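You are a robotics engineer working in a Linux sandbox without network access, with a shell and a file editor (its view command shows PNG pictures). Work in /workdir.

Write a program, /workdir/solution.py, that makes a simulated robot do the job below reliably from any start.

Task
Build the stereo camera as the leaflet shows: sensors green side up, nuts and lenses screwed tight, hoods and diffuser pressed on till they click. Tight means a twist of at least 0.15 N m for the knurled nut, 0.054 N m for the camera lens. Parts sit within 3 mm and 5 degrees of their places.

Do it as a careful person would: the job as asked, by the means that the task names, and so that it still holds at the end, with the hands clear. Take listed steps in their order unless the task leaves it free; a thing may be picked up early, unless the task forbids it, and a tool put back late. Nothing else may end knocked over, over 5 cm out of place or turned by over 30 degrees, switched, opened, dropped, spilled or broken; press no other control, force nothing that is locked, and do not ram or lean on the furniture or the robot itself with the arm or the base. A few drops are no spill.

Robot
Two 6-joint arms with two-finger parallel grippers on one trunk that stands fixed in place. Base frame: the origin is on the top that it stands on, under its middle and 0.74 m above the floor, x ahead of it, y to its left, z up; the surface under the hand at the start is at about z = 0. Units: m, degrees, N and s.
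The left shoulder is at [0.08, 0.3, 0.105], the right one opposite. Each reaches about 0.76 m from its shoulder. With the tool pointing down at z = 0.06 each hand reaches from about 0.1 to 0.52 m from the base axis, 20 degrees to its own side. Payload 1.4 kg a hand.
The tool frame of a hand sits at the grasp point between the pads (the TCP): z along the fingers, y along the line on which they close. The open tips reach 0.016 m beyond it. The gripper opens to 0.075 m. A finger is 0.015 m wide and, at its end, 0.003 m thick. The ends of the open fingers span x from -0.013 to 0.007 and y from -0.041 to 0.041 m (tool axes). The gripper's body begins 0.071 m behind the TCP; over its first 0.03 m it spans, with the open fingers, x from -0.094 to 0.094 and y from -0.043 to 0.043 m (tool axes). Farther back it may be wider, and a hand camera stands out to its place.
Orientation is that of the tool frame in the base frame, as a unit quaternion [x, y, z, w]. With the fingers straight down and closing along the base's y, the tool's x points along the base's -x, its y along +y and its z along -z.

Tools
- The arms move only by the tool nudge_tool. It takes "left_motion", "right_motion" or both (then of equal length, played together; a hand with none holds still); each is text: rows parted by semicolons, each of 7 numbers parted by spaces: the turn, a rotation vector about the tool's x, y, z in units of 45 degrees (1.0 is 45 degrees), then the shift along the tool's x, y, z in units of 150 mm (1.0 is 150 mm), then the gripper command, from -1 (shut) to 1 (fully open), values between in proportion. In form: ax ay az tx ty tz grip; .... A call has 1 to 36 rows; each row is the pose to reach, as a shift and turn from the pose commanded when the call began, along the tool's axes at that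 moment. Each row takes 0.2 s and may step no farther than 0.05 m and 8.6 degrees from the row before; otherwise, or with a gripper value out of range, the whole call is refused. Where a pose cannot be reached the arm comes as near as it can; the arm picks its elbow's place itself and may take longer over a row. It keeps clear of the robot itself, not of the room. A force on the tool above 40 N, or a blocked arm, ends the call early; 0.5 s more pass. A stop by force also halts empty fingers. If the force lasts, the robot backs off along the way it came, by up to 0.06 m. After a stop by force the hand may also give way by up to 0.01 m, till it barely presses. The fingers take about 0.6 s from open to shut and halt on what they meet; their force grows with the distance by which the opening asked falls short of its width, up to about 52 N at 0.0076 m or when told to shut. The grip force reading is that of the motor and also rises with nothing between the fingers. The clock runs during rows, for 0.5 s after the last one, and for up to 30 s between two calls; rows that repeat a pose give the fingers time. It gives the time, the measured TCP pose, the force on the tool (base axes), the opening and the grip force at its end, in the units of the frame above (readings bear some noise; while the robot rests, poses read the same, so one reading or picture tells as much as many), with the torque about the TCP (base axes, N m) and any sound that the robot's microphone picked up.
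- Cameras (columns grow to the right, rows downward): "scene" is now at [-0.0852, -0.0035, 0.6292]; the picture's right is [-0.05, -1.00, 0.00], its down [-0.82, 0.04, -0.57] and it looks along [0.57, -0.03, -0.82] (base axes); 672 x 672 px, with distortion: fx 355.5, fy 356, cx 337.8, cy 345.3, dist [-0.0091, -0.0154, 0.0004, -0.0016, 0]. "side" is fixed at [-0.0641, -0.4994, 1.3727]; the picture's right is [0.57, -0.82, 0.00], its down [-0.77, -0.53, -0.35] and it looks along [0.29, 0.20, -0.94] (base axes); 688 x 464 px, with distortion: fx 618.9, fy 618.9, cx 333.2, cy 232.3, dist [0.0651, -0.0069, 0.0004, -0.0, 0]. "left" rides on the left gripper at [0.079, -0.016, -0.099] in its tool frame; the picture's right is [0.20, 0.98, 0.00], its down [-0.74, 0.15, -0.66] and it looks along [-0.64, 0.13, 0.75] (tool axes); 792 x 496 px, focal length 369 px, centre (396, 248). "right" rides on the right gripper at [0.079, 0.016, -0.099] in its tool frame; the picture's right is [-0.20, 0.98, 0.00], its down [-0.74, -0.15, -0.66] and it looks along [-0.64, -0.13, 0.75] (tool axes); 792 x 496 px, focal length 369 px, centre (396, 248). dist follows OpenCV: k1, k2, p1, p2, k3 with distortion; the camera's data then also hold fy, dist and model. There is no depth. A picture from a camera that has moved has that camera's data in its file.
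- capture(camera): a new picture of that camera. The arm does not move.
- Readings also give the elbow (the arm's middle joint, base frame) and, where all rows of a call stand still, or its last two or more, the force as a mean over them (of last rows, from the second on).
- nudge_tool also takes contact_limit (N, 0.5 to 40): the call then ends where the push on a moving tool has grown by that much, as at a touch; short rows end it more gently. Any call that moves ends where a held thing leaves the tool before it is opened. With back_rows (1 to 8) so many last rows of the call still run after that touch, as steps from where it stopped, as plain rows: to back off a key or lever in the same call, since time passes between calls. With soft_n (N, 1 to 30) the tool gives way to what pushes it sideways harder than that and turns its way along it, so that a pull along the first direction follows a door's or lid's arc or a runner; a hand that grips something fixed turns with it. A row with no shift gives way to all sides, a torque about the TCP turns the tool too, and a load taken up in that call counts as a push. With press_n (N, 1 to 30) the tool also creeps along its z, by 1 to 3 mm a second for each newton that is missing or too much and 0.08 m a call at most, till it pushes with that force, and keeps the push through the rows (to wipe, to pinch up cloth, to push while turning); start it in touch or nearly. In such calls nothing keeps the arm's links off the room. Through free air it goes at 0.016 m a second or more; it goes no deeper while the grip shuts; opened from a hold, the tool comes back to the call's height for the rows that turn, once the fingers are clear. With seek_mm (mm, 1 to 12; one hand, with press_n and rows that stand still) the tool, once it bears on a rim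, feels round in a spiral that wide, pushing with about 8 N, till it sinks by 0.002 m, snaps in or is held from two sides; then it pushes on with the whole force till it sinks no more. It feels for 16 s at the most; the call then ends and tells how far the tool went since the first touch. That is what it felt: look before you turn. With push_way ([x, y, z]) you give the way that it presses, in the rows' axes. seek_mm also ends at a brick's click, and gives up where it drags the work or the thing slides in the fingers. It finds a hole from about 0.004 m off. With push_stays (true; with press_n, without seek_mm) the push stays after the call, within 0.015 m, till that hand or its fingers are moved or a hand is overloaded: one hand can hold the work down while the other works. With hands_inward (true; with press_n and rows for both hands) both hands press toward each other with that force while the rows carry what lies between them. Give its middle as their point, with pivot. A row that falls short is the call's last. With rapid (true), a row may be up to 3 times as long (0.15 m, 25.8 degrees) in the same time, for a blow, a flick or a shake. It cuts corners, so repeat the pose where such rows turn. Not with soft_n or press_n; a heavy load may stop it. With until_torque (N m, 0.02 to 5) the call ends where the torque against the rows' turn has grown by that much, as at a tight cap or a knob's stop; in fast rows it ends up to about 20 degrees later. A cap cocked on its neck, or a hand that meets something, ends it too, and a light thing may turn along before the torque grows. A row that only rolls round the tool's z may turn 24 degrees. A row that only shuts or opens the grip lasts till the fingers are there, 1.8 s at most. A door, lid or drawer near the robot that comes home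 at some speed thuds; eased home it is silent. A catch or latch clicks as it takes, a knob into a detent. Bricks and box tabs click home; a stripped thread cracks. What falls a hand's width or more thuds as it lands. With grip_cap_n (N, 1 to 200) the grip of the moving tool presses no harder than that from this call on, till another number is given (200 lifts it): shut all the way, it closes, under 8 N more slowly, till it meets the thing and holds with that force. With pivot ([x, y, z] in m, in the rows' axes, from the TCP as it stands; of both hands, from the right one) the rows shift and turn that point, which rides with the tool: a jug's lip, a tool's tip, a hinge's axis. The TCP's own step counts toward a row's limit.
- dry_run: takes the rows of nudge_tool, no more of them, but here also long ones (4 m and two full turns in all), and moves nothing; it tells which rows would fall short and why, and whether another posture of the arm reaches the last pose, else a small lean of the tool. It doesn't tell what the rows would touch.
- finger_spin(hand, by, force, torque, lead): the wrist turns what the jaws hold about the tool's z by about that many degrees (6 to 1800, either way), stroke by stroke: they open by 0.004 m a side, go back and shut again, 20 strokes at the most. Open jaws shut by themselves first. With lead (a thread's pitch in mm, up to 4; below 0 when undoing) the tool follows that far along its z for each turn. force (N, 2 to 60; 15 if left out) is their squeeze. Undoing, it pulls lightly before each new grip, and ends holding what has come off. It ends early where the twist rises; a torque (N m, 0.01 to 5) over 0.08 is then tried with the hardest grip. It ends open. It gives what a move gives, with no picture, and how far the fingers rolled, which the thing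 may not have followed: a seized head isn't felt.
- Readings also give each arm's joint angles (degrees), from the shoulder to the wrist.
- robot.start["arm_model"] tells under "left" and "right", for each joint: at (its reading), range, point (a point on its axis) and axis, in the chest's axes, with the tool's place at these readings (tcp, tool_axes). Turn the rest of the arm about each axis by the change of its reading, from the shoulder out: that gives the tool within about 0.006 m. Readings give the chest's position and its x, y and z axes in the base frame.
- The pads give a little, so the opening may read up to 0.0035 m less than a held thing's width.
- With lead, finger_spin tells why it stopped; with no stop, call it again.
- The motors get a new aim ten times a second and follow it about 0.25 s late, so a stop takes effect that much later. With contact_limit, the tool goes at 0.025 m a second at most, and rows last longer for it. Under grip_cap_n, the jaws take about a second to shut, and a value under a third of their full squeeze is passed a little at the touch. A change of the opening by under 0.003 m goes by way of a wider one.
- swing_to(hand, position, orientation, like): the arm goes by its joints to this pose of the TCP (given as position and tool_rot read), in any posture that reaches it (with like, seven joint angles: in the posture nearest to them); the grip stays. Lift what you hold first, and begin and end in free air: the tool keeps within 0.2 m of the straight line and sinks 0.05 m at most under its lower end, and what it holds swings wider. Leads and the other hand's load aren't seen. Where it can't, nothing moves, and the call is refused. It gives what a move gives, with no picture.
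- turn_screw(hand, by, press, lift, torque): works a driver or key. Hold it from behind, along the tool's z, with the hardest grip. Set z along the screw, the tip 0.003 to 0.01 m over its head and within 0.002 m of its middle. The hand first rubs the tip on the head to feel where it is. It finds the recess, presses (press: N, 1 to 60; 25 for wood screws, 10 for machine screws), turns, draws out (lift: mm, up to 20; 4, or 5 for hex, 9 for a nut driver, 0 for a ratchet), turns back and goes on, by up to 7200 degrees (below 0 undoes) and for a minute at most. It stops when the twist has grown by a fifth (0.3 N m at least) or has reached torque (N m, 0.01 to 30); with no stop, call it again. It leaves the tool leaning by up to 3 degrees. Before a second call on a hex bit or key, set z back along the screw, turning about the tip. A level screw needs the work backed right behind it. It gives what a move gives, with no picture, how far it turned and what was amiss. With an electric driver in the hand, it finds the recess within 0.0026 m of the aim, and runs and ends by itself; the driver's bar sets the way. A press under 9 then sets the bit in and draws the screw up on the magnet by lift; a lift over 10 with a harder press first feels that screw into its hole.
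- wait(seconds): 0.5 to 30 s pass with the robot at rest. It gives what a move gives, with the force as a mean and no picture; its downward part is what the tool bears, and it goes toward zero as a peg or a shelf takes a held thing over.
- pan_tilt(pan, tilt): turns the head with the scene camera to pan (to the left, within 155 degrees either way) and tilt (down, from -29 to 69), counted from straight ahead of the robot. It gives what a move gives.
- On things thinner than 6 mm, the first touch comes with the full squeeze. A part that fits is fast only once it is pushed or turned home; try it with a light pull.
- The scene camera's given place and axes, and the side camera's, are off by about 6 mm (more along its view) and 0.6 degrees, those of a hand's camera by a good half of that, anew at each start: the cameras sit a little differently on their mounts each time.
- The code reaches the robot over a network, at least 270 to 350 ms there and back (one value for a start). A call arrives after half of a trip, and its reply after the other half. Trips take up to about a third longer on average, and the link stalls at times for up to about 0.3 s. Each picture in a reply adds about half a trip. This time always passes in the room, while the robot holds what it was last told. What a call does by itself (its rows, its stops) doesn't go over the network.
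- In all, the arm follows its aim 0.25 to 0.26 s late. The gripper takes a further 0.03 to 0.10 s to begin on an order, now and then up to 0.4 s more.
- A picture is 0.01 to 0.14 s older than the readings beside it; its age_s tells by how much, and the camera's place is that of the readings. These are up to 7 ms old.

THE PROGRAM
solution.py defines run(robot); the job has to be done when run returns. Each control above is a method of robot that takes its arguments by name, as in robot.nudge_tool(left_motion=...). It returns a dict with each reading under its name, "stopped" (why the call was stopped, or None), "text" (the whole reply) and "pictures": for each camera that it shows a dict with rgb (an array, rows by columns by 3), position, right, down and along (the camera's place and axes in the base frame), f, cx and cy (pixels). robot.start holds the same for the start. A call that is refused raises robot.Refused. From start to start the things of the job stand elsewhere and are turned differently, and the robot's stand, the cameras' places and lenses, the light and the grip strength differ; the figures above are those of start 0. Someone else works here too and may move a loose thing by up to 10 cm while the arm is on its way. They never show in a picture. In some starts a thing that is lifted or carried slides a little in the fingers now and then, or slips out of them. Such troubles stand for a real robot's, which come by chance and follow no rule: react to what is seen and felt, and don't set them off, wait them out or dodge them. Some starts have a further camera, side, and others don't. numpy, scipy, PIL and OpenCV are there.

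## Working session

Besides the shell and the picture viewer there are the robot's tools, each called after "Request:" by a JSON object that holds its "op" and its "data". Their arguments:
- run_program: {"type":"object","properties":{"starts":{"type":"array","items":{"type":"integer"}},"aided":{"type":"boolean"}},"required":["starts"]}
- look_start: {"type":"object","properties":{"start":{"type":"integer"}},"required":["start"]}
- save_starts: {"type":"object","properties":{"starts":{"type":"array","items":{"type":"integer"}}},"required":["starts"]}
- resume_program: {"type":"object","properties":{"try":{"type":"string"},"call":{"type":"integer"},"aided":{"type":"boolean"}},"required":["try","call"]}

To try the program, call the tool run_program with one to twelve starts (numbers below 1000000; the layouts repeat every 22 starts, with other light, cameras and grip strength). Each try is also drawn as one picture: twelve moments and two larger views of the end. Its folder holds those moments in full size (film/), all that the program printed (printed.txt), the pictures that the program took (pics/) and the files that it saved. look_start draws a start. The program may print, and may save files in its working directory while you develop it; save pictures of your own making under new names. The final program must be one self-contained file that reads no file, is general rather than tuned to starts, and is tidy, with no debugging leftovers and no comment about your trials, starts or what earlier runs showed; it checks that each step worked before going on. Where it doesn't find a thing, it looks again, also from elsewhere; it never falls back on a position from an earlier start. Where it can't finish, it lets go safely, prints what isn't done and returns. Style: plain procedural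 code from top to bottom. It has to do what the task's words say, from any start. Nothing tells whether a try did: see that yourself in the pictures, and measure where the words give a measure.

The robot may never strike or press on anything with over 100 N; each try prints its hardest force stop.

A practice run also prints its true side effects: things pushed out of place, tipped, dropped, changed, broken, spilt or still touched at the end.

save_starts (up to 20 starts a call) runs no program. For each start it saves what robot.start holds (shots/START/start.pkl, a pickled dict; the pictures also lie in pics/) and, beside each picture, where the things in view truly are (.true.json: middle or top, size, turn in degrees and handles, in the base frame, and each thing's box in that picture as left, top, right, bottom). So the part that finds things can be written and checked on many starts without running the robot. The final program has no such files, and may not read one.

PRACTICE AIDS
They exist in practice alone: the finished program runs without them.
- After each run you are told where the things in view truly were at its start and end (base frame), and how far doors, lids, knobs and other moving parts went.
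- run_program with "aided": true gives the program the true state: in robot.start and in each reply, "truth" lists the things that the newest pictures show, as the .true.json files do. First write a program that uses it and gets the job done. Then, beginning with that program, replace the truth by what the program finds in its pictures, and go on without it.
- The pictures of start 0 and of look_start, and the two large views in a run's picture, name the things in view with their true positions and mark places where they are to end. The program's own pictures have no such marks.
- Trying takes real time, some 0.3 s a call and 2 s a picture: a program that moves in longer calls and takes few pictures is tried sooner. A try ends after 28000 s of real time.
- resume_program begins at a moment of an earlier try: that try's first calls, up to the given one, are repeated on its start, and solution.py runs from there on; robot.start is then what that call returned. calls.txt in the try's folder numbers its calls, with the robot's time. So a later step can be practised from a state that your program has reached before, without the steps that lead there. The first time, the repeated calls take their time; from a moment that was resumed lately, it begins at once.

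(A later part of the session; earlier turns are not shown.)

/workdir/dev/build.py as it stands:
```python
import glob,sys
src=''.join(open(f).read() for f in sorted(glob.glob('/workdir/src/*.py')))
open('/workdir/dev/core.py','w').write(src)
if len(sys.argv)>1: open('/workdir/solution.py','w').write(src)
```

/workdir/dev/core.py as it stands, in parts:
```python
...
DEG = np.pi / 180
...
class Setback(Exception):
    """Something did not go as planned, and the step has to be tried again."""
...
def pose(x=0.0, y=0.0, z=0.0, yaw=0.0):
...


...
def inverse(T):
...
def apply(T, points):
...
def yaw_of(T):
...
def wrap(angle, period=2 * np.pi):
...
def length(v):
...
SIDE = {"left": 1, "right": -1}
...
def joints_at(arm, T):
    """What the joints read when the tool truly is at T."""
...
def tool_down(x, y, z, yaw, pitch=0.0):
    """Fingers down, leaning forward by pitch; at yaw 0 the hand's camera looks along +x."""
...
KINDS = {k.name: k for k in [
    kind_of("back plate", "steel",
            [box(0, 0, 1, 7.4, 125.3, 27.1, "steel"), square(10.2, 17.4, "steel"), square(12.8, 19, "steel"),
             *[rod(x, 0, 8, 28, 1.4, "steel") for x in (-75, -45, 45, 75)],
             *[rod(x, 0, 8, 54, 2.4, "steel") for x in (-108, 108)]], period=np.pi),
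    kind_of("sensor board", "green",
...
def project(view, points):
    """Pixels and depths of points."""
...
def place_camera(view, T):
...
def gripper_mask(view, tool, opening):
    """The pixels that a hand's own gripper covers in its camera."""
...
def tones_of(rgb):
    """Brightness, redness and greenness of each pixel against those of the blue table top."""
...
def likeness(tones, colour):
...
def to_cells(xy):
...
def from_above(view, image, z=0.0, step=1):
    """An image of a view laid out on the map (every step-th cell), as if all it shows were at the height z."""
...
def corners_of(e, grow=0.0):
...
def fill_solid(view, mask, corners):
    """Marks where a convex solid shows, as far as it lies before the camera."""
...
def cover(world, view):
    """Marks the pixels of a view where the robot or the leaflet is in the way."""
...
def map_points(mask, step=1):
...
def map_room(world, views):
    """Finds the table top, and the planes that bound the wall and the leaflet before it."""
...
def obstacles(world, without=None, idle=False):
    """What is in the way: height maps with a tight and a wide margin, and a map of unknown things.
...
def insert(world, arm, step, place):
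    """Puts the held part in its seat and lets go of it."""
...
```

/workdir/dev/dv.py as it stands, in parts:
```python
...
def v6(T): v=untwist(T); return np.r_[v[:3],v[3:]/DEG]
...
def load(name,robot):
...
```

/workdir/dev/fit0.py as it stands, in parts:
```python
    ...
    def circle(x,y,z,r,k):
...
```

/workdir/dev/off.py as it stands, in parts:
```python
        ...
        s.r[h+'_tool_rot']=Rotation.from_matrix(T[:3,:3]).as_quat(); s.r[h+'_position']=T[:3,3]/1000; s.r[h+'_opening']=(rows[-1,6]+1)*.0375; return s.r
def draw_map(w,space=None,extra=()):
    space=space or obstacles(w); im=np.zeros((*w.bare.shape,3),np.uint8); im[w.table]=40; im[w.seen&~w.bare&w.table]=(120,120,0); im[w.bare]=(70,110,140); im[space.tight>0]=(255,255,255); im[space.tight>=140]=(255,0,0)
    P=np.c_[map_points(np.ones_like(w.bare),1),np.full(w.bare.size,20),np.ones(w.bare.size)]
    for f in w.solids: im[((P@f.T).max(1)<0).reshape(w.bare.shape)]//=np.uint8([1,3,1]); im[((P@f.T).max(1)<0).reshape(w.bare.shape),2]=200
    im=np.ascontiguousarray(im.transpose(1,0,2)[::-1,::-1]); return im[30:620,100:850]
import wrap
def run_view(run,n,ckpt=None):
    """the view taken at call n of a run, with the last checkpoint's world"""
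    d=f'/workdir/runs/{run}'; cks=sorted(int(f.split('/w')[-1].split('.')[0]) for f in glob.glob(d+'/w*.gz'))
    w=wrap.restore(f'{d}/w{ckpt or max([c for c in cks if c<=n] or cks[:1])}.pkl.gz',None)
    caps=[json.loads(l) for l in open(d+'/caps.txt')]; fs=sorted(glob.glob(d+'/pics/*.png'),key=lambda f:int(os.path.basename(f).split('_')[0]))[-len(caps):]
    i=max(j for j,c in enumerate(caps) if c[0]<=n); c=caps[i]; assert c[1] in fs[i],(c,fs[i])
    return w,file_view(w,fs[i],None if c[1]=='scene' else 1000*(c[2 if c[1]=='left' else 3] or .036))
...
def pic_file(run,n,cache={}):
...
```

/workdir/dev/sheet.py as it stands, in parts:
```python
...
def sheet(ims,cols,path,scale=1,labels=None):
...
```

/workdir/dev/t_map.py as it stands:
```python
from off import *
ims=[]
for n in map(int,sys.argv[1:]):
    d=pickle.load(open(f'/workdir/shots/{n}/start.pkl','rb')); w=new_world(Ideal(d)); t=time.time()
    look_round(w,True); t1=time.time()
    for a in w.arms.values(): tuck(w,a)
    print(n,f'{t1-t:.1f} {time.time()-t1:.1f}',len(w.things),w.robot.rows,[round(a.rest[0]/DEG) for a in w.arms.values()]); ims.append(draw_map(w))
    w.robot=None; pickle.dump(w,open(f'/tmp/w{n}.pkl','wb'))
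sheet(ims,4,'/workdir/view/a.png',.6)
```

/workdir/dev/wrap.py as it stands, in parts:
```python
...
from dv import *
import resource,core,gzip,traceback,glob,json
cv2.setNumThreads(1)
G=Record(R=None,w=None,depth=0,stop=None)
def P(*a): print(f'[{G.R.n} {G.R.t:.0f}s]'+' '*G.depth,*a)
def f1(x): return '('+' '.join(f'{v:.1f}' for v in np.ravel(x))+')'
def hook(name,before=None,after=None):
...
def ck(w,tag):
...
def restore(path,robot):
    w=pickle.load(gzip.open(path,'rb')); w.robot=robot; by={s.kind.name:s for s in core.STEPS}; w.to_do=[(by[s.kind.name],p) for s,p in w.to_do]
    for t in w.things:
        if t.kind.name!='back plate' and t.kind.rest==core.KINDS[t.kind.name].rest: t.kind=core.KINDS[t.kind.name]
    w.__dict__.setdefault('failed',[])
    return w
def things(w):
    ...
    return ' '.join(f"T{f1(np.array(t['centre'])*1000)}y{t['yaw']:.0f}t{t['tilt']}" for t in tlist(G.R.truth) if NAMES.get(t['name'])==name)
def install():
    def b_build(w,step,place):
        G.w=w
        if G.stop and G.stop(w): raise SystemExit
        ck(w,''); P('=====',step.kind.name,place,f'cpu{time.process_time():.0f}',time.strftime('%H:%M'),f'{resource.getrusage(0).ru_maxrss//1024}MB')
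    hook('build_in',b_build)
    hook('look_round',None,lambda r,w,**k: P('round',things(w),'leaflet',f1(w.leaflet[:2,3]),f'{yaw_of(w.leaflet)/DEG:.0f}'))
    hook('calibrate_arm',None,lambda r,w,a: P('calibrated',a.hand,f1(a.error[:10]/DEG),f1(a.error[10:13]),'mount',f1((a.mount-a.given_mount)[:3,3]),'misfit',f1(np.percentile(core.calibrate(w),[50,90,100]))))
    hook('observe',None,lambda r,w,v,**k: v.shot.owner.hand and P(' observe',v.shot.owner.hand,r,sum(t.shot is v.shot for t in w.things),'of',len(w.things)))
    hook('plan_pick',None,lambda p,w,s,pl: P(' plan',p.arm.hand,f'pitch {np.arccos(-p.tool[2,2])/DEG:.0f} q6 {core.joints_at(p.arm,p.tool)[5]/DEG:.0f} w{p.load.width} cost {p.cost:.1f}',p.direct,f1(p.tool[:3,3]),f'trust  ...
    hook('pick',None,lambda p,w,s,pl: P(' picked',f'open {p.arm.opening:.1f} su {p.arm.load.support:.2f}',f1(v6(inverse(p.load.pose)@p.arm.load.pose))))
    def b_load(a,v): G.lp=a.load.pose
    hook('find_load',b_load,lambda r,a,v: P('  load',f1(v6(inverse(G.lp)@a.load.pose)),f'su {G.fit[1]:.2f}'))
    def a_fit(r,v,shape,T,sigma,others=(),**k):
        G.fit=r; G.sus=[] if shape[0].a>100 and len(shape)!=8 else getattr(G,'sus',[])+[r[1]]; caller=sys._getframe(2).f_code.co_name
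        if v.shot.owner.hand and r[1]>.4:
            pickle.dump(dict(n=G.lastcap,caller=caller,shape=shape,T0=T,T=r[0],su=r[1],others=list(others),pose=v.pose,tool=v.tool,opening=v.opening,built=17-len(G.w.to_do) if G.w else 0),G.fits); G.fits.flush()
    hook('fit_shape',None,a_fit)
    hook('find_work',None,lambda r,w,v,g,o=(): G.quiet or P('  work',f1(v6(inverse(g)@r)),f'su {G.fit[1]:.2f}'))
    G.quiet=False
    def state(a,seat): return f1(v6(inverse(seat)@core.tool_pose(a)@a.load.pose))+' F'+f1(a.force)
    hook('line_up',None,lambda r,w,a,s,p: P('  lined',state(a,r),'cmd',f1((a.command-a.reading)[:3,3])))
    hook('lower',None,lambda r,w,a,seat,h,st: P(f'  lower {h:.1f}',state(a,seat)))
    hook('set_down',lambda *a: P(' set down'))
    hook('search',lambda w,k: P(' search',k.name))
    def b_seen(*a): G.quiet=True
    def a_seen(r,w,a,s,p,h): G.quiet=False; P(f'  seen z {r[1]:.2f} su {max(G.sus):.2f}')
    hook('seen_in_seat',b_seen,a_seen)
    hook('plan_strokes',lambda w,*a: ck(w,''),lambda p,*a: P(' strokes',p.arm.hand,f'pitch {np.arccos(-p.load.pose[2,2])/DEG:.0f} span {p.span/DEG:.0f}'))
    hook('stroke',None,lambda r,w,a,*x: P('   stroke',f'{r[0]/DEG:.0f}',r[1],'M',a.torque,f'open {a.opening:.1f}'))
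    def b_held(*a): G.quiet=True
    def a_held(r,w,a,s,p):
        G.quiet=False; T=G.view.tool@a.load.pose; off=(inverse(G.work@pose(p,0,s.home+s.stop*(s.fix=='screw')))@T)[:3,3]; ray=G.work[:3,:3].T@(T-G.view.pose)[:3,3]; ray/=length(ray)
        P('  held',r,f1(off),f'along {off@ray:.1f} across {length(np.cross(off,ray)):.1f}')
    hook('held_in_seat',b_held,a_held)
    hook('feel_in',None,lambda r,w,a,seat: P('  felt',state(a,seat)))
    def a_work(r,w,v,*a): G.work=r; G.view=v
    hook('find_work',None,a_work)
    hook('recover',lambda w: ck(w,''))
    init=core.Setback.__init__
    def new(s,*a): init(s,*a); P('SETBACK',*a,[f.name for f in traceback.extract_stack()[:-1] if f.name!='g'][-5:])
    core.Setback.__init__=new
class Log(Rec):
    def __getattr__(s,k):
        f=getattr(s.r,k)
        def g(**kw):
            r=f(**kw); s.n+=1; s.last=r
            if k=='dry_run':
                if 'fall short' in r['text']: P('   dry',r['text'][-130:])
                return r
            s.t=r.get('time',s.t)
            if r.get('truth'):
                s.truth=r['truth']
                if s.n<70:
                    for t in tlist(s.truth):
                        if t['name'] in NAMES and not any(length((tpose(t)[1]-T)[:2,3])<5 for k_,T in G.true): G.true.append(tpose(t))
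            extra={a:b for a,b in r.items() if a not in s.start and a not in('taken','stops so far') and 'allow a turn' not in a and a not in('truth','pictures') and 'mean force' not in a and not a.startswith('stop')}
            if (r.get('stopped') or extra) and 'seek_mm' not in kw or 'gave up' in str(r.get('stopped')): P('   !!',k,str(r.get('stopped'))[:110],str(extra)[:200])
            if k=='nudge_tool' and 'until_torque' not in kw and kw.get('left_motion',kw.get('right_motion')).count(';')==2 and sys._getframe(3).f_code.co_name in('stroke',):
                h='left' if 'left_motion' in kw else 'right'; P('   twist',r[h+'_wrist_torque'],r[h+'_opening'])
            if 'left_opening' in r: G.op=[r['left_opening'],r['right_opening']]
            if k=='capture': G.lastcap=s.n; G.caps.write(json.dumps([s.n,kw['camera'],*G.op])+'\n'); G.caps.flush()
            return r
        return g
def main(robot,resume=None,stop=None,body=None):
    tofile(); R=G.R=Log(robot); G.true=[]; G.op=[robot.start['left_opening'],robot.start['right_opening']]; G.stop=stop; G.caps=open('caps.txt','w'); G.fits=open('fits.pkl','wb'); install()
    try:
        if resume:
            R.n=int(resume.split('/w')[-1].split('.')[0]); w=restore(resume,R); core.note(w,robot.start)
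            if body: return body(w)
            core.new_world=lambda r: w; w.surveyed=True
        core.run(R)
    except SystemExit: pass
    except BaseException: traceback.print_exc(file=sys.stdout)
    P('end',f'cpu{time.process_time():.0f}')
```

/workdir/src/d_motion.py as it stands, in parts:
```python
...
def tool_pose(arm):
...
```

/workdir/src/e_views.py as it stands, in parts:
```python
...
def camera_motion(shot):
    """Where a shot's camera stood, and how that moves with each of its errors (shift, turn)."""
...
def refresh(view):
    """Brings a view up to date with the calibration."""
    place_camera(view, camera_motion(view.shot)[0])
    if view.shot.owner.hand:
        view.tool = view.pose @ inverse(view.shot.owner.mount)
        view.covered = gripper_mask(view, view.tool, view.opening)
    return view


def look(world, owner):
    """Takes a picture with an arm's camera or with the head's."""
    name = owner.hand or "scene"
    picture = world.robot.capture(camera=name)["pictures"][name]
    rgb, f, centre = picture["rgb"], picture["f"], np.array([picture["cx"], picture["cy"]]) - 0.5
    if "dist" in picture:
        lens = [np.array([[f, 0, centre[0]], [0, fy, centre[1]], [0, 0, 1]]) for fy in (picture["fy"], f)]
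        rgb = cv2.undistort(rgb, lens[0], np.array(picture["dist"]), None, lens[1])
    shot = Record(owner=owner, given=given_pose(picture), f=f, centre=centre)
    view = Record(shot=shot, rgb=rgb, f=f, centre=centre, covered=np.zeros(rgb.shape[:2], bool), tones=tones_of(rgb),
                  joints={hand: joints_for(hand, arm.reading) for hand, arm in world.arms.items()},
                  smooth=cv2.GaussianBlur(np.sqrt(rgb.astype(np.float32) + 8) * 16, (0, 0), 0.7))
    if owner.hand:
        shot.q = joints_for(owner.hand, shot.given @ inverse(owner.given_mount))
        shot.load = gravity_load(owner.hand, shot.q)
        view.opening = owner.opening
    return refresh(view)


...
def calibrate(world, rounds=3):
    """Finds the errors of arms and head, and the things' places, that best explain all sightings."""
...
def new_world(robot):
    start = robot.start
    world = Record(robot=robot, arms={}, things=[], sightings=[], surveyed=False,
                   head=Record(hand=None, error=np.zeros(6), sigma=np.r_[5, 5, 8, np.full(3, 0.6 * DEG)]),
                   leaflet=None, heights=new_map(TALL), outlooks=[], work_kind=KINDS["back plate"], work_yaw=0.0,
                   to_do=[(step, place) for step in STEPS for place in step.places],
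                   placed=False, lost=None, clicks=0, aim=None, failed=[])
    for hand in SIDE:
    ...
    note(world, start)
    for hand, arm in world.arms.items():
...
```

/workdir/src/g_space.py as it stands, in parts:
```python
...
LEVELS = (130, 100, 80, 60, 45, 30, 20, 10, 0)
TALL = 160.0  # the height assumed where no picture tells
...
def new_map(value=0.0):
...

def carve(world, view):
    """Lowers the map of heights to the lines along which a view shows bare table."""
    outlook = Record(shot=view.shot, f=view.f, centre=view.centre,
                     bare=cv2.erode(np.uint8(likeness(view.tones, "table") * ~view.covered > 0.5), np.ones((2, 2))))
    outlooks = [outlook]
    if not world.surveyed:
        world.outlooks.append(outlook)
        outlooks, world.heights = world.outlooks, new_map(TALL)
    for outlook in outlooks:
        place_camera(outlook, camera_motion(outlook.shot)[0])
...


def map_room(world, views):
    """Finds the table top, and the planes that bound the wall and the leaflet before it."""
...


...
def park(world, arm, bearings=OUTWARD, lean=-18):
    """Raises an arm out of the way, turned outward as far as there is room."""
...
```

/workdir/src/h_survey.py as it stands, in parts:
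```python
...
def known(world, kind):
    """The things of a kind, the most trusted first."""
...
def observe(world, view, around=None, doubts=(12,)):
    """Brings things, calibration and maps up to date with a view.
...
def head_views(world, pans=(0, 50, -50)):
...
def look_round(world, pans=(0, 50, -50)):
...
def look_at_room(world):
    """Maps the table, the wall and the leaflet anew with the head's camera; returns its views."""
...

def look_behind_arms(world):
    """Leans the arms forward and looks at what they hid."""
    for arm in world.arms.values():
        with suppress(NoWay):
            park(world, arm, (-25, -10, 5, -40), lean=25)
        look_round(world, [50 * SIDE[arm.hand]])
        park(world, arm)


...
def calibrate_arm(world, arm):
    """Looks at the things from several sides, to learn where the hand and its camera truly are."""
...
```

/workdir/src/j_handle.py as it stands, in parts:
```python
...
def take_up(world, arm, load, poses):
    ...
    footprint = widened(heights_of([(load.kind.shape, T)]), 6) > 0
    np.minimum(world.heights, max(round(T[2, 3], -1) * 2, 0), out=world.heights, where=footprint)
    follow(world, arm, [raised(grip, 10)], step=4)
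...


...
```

```bash
cd /workdir && python - <<'E'
def sub(path, old, new, count=1):
    s=open(path).read(); assert old in s,(path,old); open(path,'w').write(s.replace(old,new,count))
g='src/g_space.py'
s=open(g).read(); i=s.index('def carve'); j=s.index('def map_room')
s=s[:i]+'''def carve(world, view):
    """Lowers the map of heights to the lines along which a view shows bare table."""
    bare = cv2.erode(np.uint8(likeness(view.tones, "table") * ~view.covered > 0.5), np.ones((2, 2)))
    for z in LEVELS:
        if z < view.pose[2, 3] - 40:
            np.minimum(world.heights, z, out=world.heights, where=from_above(view, bare, z) > 0.5)


'''+s[j:]
open(g,'w').write(s)
sub('src/e_views.py',' outlooks=[],','')
sub('src/j_handle.py','max(round(T[2, 3], -1) * 2, 0)','load.kind.rest')
h='src/h_survey.py'
sub(h,'''    """Leans the arms forward and looks at what they hid."""
    for arm in world.arms.values():
        with suppress(NoWay):
            park(world, arm, (-25, -10, 5, -40), lean=25)
        look_round(world, [50 * SIDE[arm.hand]])
        park(world, arm)
''','''    """Leans the arms forward and looks at what they hid; returns the views."""
    views = []
    for arm in world.arms.values():
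        with suppress(NoWay):
            park(world, arm, (-25, -10, 5, -40), lean=25)
        views += head_views(world, [55 * SIDE[arm.hand]])
        observe(world, views[-1])
        park(world, arm)
    return views
''')
sub(h,'''    look_behind_arms(world)
    for arm in world.arms.values():
        calibrate_arm(world, arm)
    for view in look_at_room(world):
''','''    behind = look_behind_arms(world)
    for arm in world.arms.values():
        calibrate_arm(world, arm)
    world.heights = new_map(TALL)
    for view in behind:
        carve(world, cover(world, refresh(view)))
    for view in look_at_room(world):
''')
sub('src/e_views.py','''    place_camera(view, camera_motion(view.shot)[0])
    if view.shot.owner.hand:
        view.tool = view.pose @ inverse(view.shot.owner.mount)
        view.covered = gripper_mask(view, view.tool, view.opening)
''','''    place_camera(view, camera_motion(view.shot)[0])
    view.covered = np.zeros(view.rgb.shape[:2], bool)
    if view.shot.owner.hand:
        view.tool = view.pose @ inverse(view.shot.owner.mount)
        view.covered = gripper_mask(view, view.tool, view.opening)
''')
sub('src/e_views.py','''    view = Record(shot=shot, rgb=rgb, f=f, centre=centre, covered=np.zeros(rgb.shape[:2], bool), tones=tones_of(rgb),
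''','''    view = Record(shot=shot, rgb=rgb, f=f, centre=centre, tones=tones_of(rgb),
''')
w='dev/wrap.py'
s=open(w).read()
i=s.index('def install'); j=s.index('class Log')
s=s[:i]+'''def install():
    def b_build(w,step,place):
        G.w=w; G.collect=False; w.true=G.true
        ck(w,'')
        if G.stop and G.stop(w): raise SystemExit
        P('=====',step.kind.name,place,f'cpu{time.process_time():.0f}',time.strftime('%H:%M'))
    hook('build_in',b_build)
    hook('look_round',None,lambda r,w,*a: P('round',things(w)))
    hook('survey',None,lambda r,w: P('surveyed',len(w.things),'of',len(G.true),things(w)))
    hook('map_room',None,lambda r,w,v: P('room wall',f'{np.arctan2(-w.solids[1][0,1],-w.solids[1][0,0])/DEG:.0f} {w.solids[1][0,3]:.0f}','leaflet',f1(w.leaflet[:2,3]),f'{yaw_of(w.leaflet)/DEG:.0f}'))
    hook('calibrate_arm',None,lambda r,w,a: P('calibrated',a.hand,f1(a.error[:10]/DEG),f1(a.error[10:13]),'mount',f1((a.mount-a.given_mount)[:3,3]),'misfit',f1(np.percentile(core.calibrate(w),[50,90,100]))))
    hook('observe',None,lambda r,w,v,**k: v.shot.owner.hand and P(' observe',v.shot.owner.hand,r,sum(t.shot is v.shot for t in w.things),'of',len(w.things)))
    hook('plan_pick',None,lambda p,w,s,pl: P(' plan',p.arm.hand,f'pitch {pitch_of(p.poses[0]):.0f} q6 {core.joints_at(p.arm,p.poses[0])[5]/DEG:.0f} w{p.load.width} cost {p.cost:.1f}',p.direct,f1(p.poses[0][:3,3]),f'trust {p.thing.trust:.2f}'))
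    hook('take_up',None,lambda r,w,a,l,p: P(' picked',f'open {a.opening:.1f} su {a.load.support:.2f}',f1(v6(inverse(l.pose)@a.load.pose))))
    def b_load(a,v): G.lp=a.load.pose
    def a_load(r,a,v):
        d=v6(inverse(G.lp)@a.load.pose)
        if abs(d).max()>.9 or G.fit[1]<.7: P('  load',f1(d),f'su {G.fit[1]:.2f}')
    hook('find_load',b_load,a_load)
    def a_fit(r,v,shape,T,sigma,others=(),**k):
        G.fit=r; G.sus=G.sus+[r[1]]; caller=sys._getframe(2).f_code.co_name
        if v.shot.owner.hand and r[1]>.4:
            pickle.dump(dict(n=G.lastcap,caller=caller,shape=shape,T0=T,T=r[0],su=r[1],others=list(others),pose=v.pose,tool=v.tool,opening=v.opening,built=17-len(G.w.to_do) if G.w else 0),G.fits); G.fits.flush()
    hook('fit_shape',None,a_fit); G.sus=[]
    def b_work(w,v,o=()): G.sus=[]; k=core.known(w,w.work_kind); G.g=k[0].spot.pose if k else None
    def a_work(r,w,v,o=()):
        G.work=r; G.view=v
        if not G.quiet or max(G.sus)<.65: P('  work',f1(v6(inverse(G.g)@r)),f'su {max(G.sus):.2f}')
        G.sus=[]
    hook('find_work',b_work,a_work)
    G.quiet=False
    def state(a,seat): return f1(v6(inverse(seat)@core.tool_pose(a)@a.load.pose))+' F'+f1(a.force)
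    def a_line(r,w,a,s,p): G.seat=r[0]; G.lift=s.lift; P('  lined',state(a,r[0]),f'sag {r[1]:.1f}')
    hook('line_up',None,a_line)
    hook('lower',None,lambda r,w,a,seat,h,st: h<G.lift and P(f'  lower {h:.1f}',state(a,G.seat),'aim',f1((inverse(G.seat)@seat)[:2,3])))
    hook('set_down',lambda *a: P(' set down'))
    hook('search',lambda w,k: P(' search',k.name))
    def b_seen(*a): G.quiet=True
    def a_seen(r,w,a,s,p,h): G.quiet=False; P(f'  seen z {r[1]:.2f} su {max(G.sus):.2f}')
    hook('seen_in_seat',b_seen,a_seen)
    hook('plan_strokes',lambda w,*a: ck(w,''),lambda p,*a: P(' strokes',p.arm.hand,f'pitch {pitch_of(inverse(p.load.pose)):.0f} span {p.span/DEG:.0f}'))
    hook('stroke',None,lambda r,w,a,*x: P('   stroke',f'{r[0]/DEG:.0f}',r[1],'M',a.torque,f'open {a.opening:.1f}'))
    def b_held(*a): G.quiet=True
    def a_held(r,w,a,s,p):
        G.quiet=False; T=G.view.tool@a.load.pose; off=(inverse(G.work@pose(p,0,s.home+s.stop))@T)[:3,3]; ray=G.work[:3,:3].T@(T-G.view.pose)[:3,3]; ray/=length(ray)
        P('  held',r,f1(off),f'along {off@ray:.1f} across {length(np.cross(off,ray)):.1f}')
    hook('held_in_seat',b_held,a_held)
    hook('take_aim',None,lambda r,w,a: P('  felt',state(a,G.seat)))
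    hook('recover',lambda w,n: ck(w,''))
    init=core.Setback.__init__
    def new(s,*a): init(s,*a); G.quiet=False; P('SETBACK',*a,[f.name for f in traceback.extract_stack()[:-1] if f.name!='g'][-5:])
    core.Setback.__init__=new
def pitch_of(T): return np.arccos(min(1,-T[2,2]))/DEG*np.sign(-T[2,0]+1e-9)*-1*-1*(-1)
'''+s[j:]
s=s.replace("*np.sign(-T[2,0]+1e-9)*-1*-1*(-1)","*(1 if T[2,0]<=1e-6 else -1)")
s=s.replace("if s.n<70:","if G.collect:").replace("G.true=[];","G.true=[]; G.collect=not resume;")
s=s.replace("""    for t in w.things:
        if t.kind.name!='back plate' and t.kind.rest==core.KINDS[t.kind.name].rest: t.kind=core.KINDS[t.kind.name]
    w.__dict__.setdefault('failed',[])
""","""    for t in w.things:
        if t.kind.name!='back plate': t.kind=core.KINDS[t.kind.name]
""")
s=s.replace("P('   dry',r['text'][-130:])","P('   dry',re.sub(r'(, \\d+)+','..',r['text'])[:150])").replace("import resource,","import re,resource,")
open(w,'w').write(s)
E
python dev/build.py; cat > solution.py <<'E'
import sys
sys.path.insert(0,'/workdir/dev')
import wrap
def run(robot):
    wrap.main(robot,stop=lambda w: True)
E
cd dev; python - <<'E'
from dv import *
print(tool_down(0,0,0,0,24*DEG)[:3,:3]); import wrap; print(wrap.pitch_of(tool_down(0,0,0,0,24*DEG)))
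E
```

```text
[[-0.91  0.    0.41]
 [ 0.    1.    0.  ]
 [-0.41  0.   -0.91]]
24.000000000000004
```

Request:
{"op": "run_program", "data": {"starts": [9,5], "aided": true}}

```text
start 9: the program ran to its end; ended at 144 s after 74 calls; force stops 0; side effects: none; picture: runs/026_start9/film.png
truly, at the start (base frame, m): camera back plate middle [0.453, -0.009, 0.027], turned -5.0 degrees; sensor board middle [0.117, 0.213, 0.004], turned 100.0 degrees; light filter middle [0.125, -0.053, 0.016], turned 29.0 degrees; lens holder middle [0.44, 0.069, 0.012], turned 8.0 degrees; brass spacer middle [0.147, 0.051, 0.015], turned 163.0 degrees; sensor board middle [0.068, 0.139, 0.004], turned 139.0 degrees; light filter middle [0.19, -0.017, 0.016], turned 29.0 degrees; lens holder middle [0.347, -0.246, 0.012], turned 4.0 degrees; brass spacer middle [0.213, 0.125, 0.015], turned -158.0 degrees; blue projector middle [0.554, 0.119, 0.023], turned 5.0 degrees; orange front plate middle [0.43, -0.105, 0.019], turned 0.0 degrees; knurled nut middle [0.256, 0.012, 0.008], turned -96.0 degrees; camera lens middle [0.512, -0.206, 0.017], turned -180.0 degrees; lens hood middle [0.726, -0.182, 0.018], turned -43.0 degrees; knurled nut middle [0.458, -0.253, 0.008], turned 147.0 degrees; camera lens middle [0.605, -0.094, 0.017], turned -50.0 degrees
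truly, at the end (base frame, m): camera back plate middle [0.453, -0.009, 0.027], turned -5.0 degrees; sensor board middle [0.117, 0.213, 0.004], turned 100.0 degrees; light filter middle [0.125, -0.053, 0.016], turned 29.0 degrees; lens holder middle [0.44, 0.069, 0.012], turned 8.0 degrees; brass spacer middle [0.147, 0.051, 0.015], turned 163.0 degrees; sensor board middle [0.068, 0.139, 0.004], turned 139.0 degrees; light filter middle [0.19, -0.017, 0.016], turned 29.0 degrees; lens holder middle [0.347, -0.246, 0.012], turned 4.0 degrees; brass spacer middle [0.213, 0.125, 0.015], turned -158.0 degrees; blue projector middle [0.554, 0.119, 0.023], turned 5.0 degrees; orange front plate middle [0.43, -0.105, 0.019], turned 0.0 degrees; knurled nut middle [0.256, 0.012, 0.008], turned -96.0 degrees; camera lens middle [0.512, -0.206, 0.017], turned -180.0 degrees; lens hood middle [0.726, -0.182, 0.018], turned -43.0 degrees; knurled nut middle [0.458, -0.253, 0.008], turned 147.0 degrees; camera lens middle [0.605, -0.094, 0.017], turned -50.0 degrees

start 5: the program ran to its end; ended at 143 s after 74 calls; force stops 0; side effects: none; picture: runs/026_start5/film.png
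truly, at the start (base frame, m): camera back plate middle [0.357, -0.112, 0.027], turned -48.0 degrees; sensor board middle [0.204, 0.253, 0.004], turned -147.0 degrees; light filter middle [0.269, 0.198, 0.016], turned -69.0 degrees; lens holder middle [0.07, -0.15, 0.012], turned 77.0 degrees; brass spacer middle [0.405, 0.088, 0.015], turned 33.0 degrees; sensor board middle [0.185, -0.04, 0.004], turned -178.0 degrees; light filter middle [0.295, 0.129, 0.016], turned -69.0 degrees; lens holder middle [0.241, -0.252, 0.012], turned 105.0 degrees; brass spacer middle [0.299, 0.051, 0.015], turned 106.0 degrees; blue projector middle [0.485, 0.011, 0.023], turned -89.0 degrees; orange front plate middle [0.301, -0.166, 0.019], turned -45.0 degrees; knurled nut middle [0.524, -0.104, 0.008], turned 173.0 degrees; camera lens middle [0.317, -0.354, 0.017], turned -7.0 degrees; lens hood middle [0.527, -0.397, 0.018], turned -131.0 degrees; knurled nut middle [0.42, 0.043, 0.008], turned -28.0 degrees; camera lens middle [0.748, -0.308, 0.017], turned 169.0 degrees
truly, at the end (base frame, m): camera back plate middle [0.357, -0.112, 0.027], turned -48.0 degrees; sensor board middle [0.204, 0.253, 0.004], turned -147.0 degrees; light filter middle [0.269, 0.198, 0.016], turned -69.0 degrees; lens holder middle [0.07, -0.15, 0.012], turned 77.0 degrees; brass spacer middle [0.405, 0.088, 0.015], turned 33.0 degrees; sensor board middle [0.185, -0.04, 0.004], turned -178.0 degrees; light filter middle [0.295, 0.129, 0.016], turned -69.0 degrees; lens holder middle [0.241, -0.252, 0.012], turned 105.0 degrees; brass spacer middle [0.299, 0.051, 0.015], turned 106.0 degrees; blue projector middle [0.485, 0.011, 0.023], turned -89.0 degrees; orange front plate middle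 [0.301, -0.166, 0.019], turned -45.0 degrees; knurled nut middle [0.524, -0.104, 0.008], turned 173.0 degrees; camera lens middle [0.317, -0.354, 0.017], turned -7.0 degrees; lens hood middle [0.527, -0.397, 0.018], turned -131.0 degrees; knurled nut middle [0.42, 0.043, 0.008], turned -28.0 degrees; camera lens middle [0.748, -0.308, 0.017], turned 169.0 degrees
```

```bash
cd /workdir/dev; for s in 9 5; do grep -v observe ../runs/026_start$s/out.txt | cut -c1-260; done
python - <<'E'
s=open('off.py').read()
i=s.index('def draw_map'); j=s.index('import wrap')
s=s[:i]+'''def draw_map(w,space=None,extra=()):
    space=space or obstacles(w); im=np.zeros((*w.heights.shape,3),np.uint8); h=w.heights*w.table
    im[w.table>0]=(70,110,140); im[h>0]=(120,120,0); im[h>20]=(170,170,0); im[h>45]=(230,140,0); im[space.tight>0]=(255,255,255); im[space.tight>=60]=(255,120,120); im[space.tight>=130]=(255,0,0)
    P=np.c_[map_points(np.ones_like(w.table),1),np.full(h.size,20),np.ones(h.size)]
    for f in w.solids: m=((P@f.T).max(1)<0).reshape(h.shape); im[m]//=np.uint8([1,3,1]); im[m,2]=200
    for k,T in getattr(w,'true',[]):
        if not any(t.kind.name==k.name and length((t.spot.pose-T)[:2,3])<8 for t in w.things): cv2.circle(im,tuple(to_cells(T[:2,3]).astype(int)),12,(0,255,0),2)
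    im=np.ascontiguousarray(im.transpose(1,0,2)[::-1,::-1]); return im[30:680,130:820]
def surveyed(s):
    d=sorted(glob.glob(f'/workdir/runs/*_start{s}/out.txt')); d=[os.path.dirname(x) for x in d if 'surveyed' in open(x).read()][-1]
    n=min(int(f.split('/w')[-1].split('.')[0]) for f in glob.glob(d+'/w*.gz')); return wrap.restore(f'{d}/w{n}.pkl.gz',None)
'''+s[j:]
open('off.py','w').write(s)
open('t_map.py','w').write('''from off import *
S=list(map(int,sys.argv[1:])); sheet([draw_map(surveyed(s)) for s in S],min(len(S),4),'/workdir/view/c.png',1 if len(S)<3 else .62,S)
''')
E
python t_map.py 9 5
```

```text
[6 7s] room wall 91 438 leaflet (673.0 148.0) 107
[18 25s] room wall 91 441 leaflet (667.0 144.2) 108
[49 95s] calibrated left (0.5 -0.4 0.3 0.1 0.2 3.7 0.1 -0.0 0.5 -0.1) (-1.1 1.7 -2.5) mount (-2.5 2.2 0.1) misfit (0.2 0.7 2.3)
[68 136s] calibrated right (0.3 -0.1 0.2 1.2 -0.7 0.6 0.0 0.1 0.1 -0.9) (6.7 1.7 -3.3) mount (-2.1 -3.1 3.7) misfit (0.3 1.2 3.3)
[74 143s] room wall 90 434 leaflet (665.0 136.0) 107
[74 143s] surveyed 19 of 16 nut88:1 filt79:1 boar74:1 diff87@616,-197 boar64:2 hood83@764,-84 hood85:2 filt82:1 hold84:1 lens81:0 spac84:1 spac86:1 hold86:1 plat86:1 plat85:1 nut86:1 nut37@413,247 lens74:1 proj38:4
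[74 143s] end cpu33
[6 7s] room wall 45 648 leaflet (577.4 -6.3) 45
[18 25s] room wall 45 651 leaflet (574.0 1.0) 45
[49 98s] calibrated left (-0.2 0.2 -0.1 2.2 2.5 -3.6 0.1 0.0 0.1 0.3) (6.7 -1.0 -2.9) mount (4.9 0.6 0.4) misfit (0.3 0.8 1.6)
[68 135s] calibrated right (0.7 -0.1 1.7 -3.9 -0.0 0.2 -0.0 -0.2 0.4 1.3) (-7.2 3.8 5.0) mount (1.5 0.0 4.9) misfit (0.4 1.3 5.8)
[74 142s] room wall 46 642 leaflet (575.0 7.2) 47
[74 142s] surveyed 18 of 16 nut86:9 boar80:6 boar73:7 diff81@685,-167 nut86:10 proj80:9 hold67:5 lens72:14 hold89:7 hood81:12 filt59:8 filt69:8 lens64:9 spac86:8 spac81:9 plat89:9 plat87:7 hood70@163,-199
[74 142s] end cpu31
```

View /workdir/view/c.png

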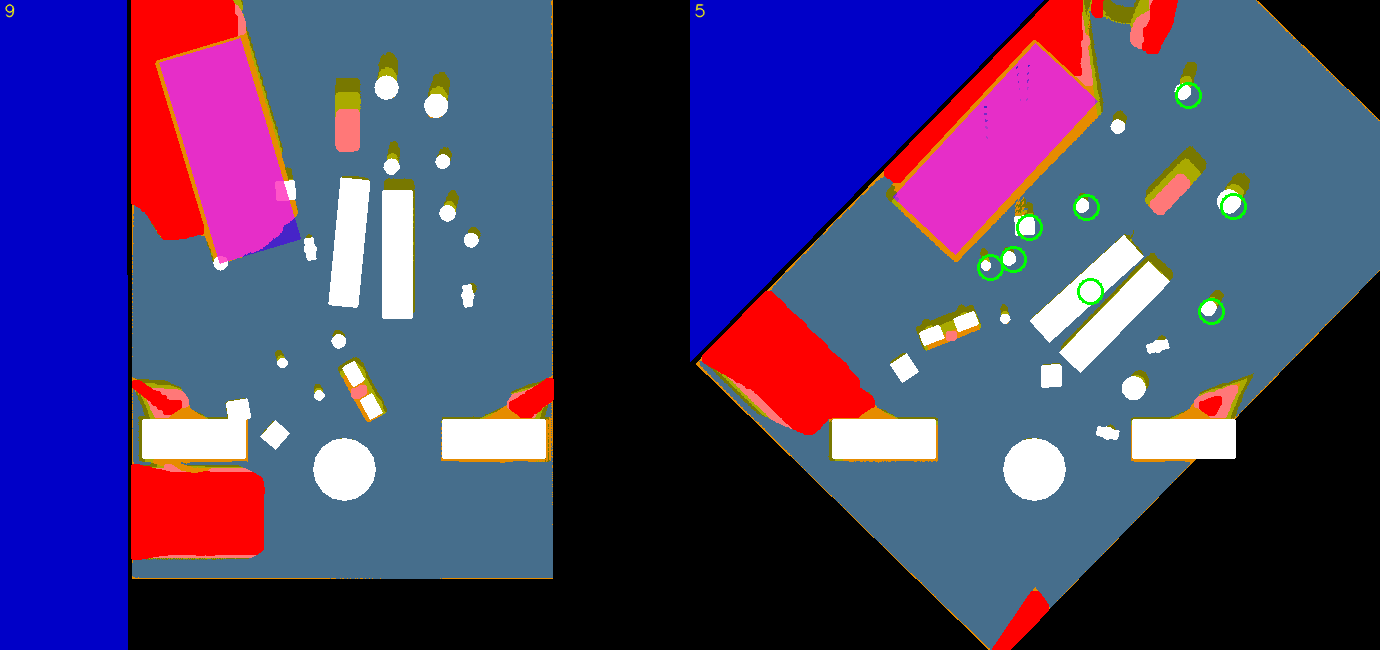

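```bash
cd /workdir/dev; cat > t_leaf.py <<'E'
from off import *
ims=[]
for run in sys.argv[1:]:
    n=min(int(f.split('/w')[-1].split('.')[0]) for f in glob.glob(f'../runs/{run}/w*.gz'))
    vs=[run_view(run,m,n) for m in (n-4,n-2,n)]; w=vs[0][0]; views=[v for _,v in vs]; old=w.leaflet; w.leaflet=None
    for v in views: cover(w,v)
    map_room(w,views); print(run,old[:2,3],yaw_of(old)/DEG,'->',w.leaflet[:2,3],yaw_of(w.leaflet)/DEG)
    v=max(views,key=lambda v:-length(project(v,apply(w.leaflet,(75,0,128)))[0]-v.centre)); im=v.rgb.copy()
    for T,c in ((old,(255,0,0)),(w.leaflet,(0,255,0))):
        px=project(v,apply(T,LEAFLET))[0].astype(np.int32); cv2.polylines(im,[px[:4]],True,c,1); cv2.polylines(im,[px[[0,3,4]],px[[1,2,5]]],True,c,1)
    ims.append(im[:520])
sheet(ims,min(len(ims),4),'../view/c.png',1 if len(ims)<3 else .62,sys.argv[1:])
E
python t_leaf.py 026_start9 026_start5
```

```text
026_start9 [665. 136.] 106.75000250447806 -> [665. 136.] 106.75000250447806
026_start5 [574.99   7.16] 47.1840911267429 -> [574.99   7.16] 47.1840911267429
```

View /workdir/view/c.png

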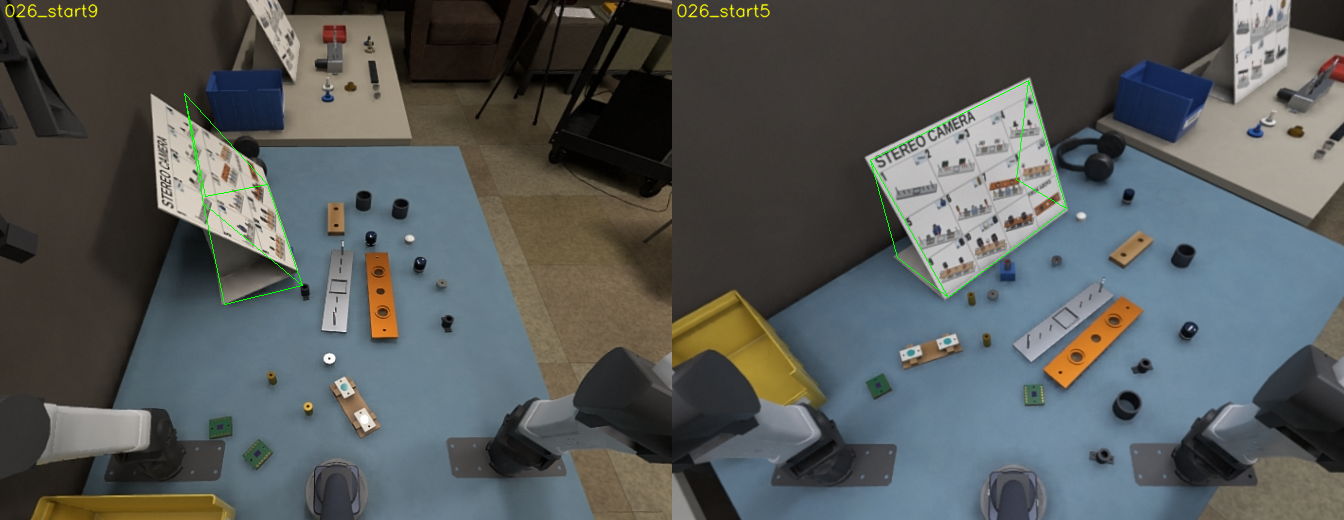

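```bash
cd /workdir/dev; ls ../runs/026_start9/pics | head -40; python - <<'E'
from off import *
ims=[]
for s in (9,31):
    for f in sorted(glob.glob(f'/workdir/shots/{s}/pics/*.png')):
        if 'scene' in f or 'side' in f or 'left' in f: ims.append(cv2.imread(f)[:500,:700,::-1])
sheet(ims,3,'../view/c.png',.8)
E
```

```text
000_left.json
000_left.png
000_right.json
000_right.png
000_scene.json
000_scene.png
000_side.json
000_side.png
002_scene.json
002_scene.png
004_scene.json
004_scene.png
006_scene.json
006_scene.png
016_scene.json
016_scene.png
018_scene.json
018_scene.png
020_scene.json
020_scene.png
026_scene.json
026_scene.png
034_scene.json
034_scene.png
039_left.json
039_left.png
043_left.json
043_left.png
047_left.json
047_left.png
051_left.json
051_left.png
055_left.json
055_left.png
058_left.json
058_left.png
064_right.json
064_right.png
068_right.json
068_right.png
```

View /workdir/view/c.png

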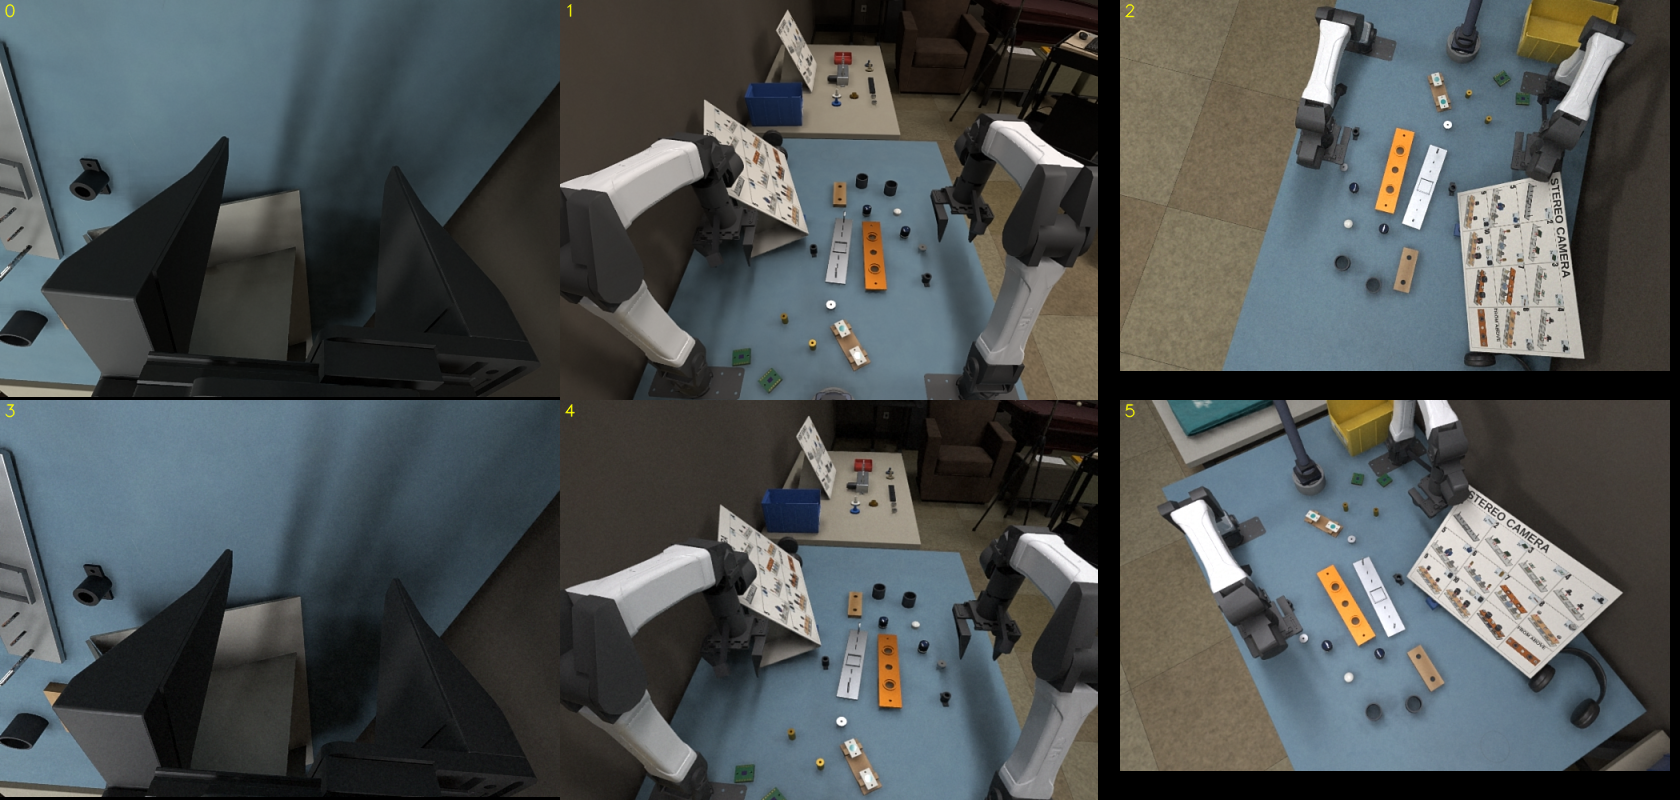

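```bash
cd /workdir/dev; python - <<'E'
from off import *
ims=[]
for f,box in (('/workdir/shots/9/pics/000_side.png',(390,190,620,464)),('/workdir/shots/31/pics/000_side.png',(340,80,660,400)),(pic_file('026_start9',70),(130,80,330,320))):
    im=cv2.imread(f)[:,:,::-1][box[1]:box[3],box[0]:box[2]]; im=cv2.resize(im,None,fx=2.5,fy=2.5,interpolation=cv2.INTER_CUBIC); ims.append(im)
H=max(i.shape[0] for i in ims); cv2.imwrite('../view/c.png',np.hstack([np.pad(i,((0,H-i.shape[0]),(0,0),(0,0))) for i in ims])[:,:,::-1]); print([i.shape for i in ims])
E
```

```text
[(685, 575, 3), (800, 800, 3), (600, 500, 3)]
```

View /workdir/view/c.png

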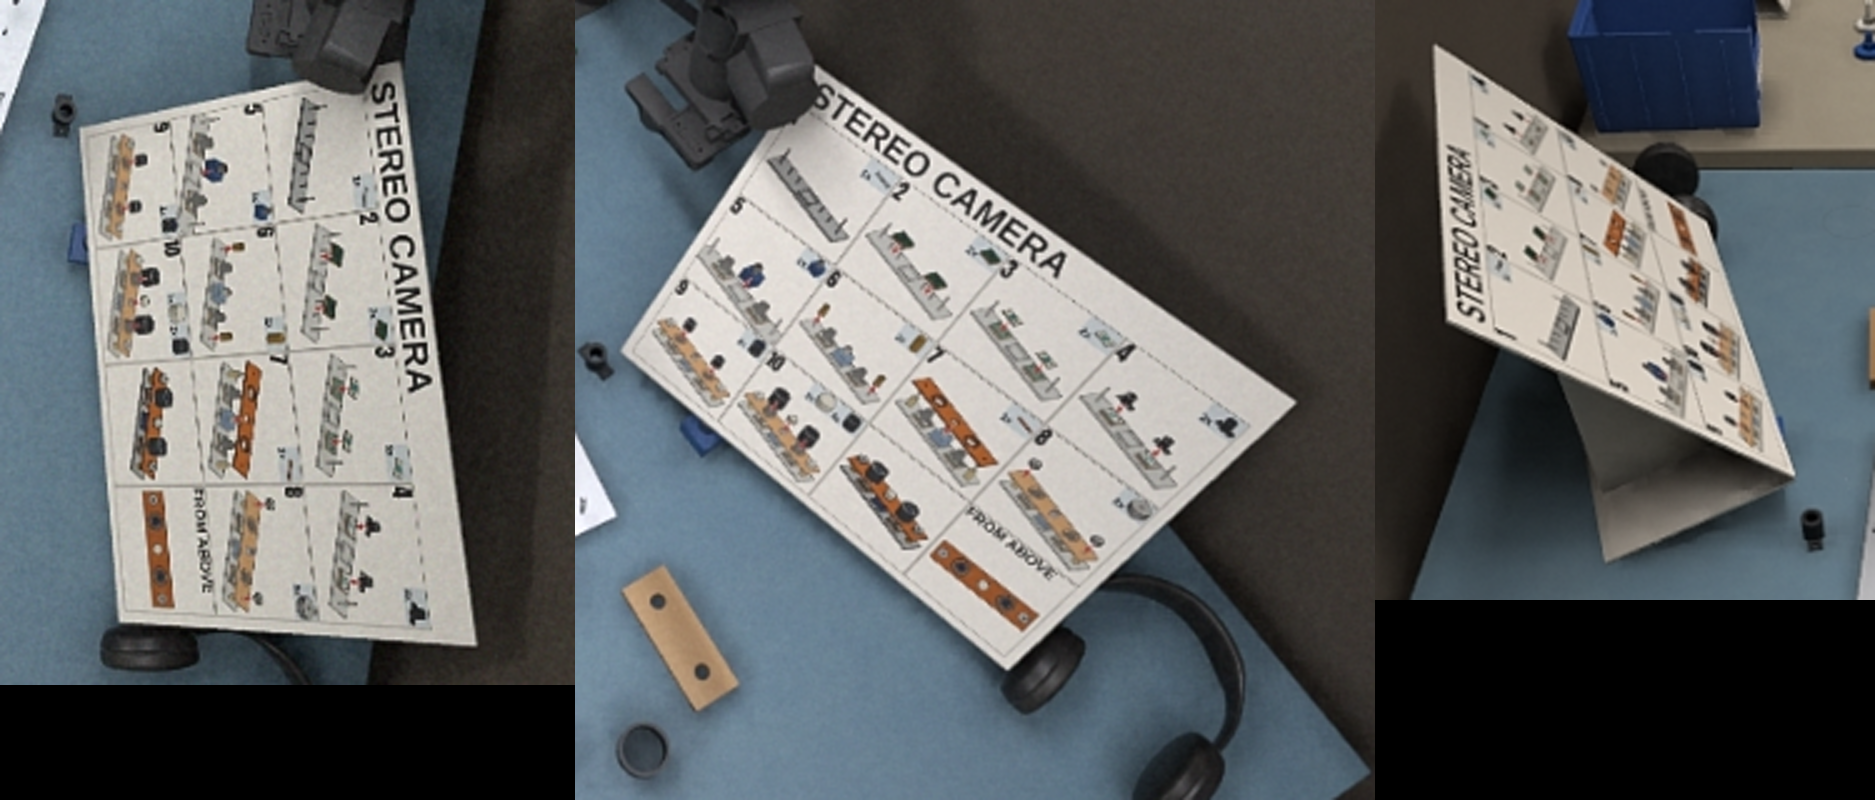

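```bash
cd /workdir && python - <<'E'
g='src/g_space.py'
s=open(g).read(); i=s.index('def carve'); j=s.index('def map_room')
s=s[:i]+'''def carve(world, view):
    """Lowers the map of heights to the lines along which a view shows bare table, or a low thing on it."""
    bare = cv2.erode(np.uint8(likeness(view.tones, "table") * ~view.covered > 0.5), np.ones((2, 2)))
    low = bare.copy()
    for thing in world.things:
        if thing.kind.height < 10:
            fill_solid(view, low, apply(thing.spot.pose, corners_of(thing.kind.shape[0], 2)))
    for z in LEVELS:
        if z < view.pose[2, 3] - 40:
            clear = from_above(view, low * ~view.covered if z >= 30 else bare, z) > 0.5
            np.minimum(world.heights, z, out=world.heights, where=clear)


'''+s[j:]
open(g,'w').write(s)
E
python dev/build.py
```

```text
(no output)
```

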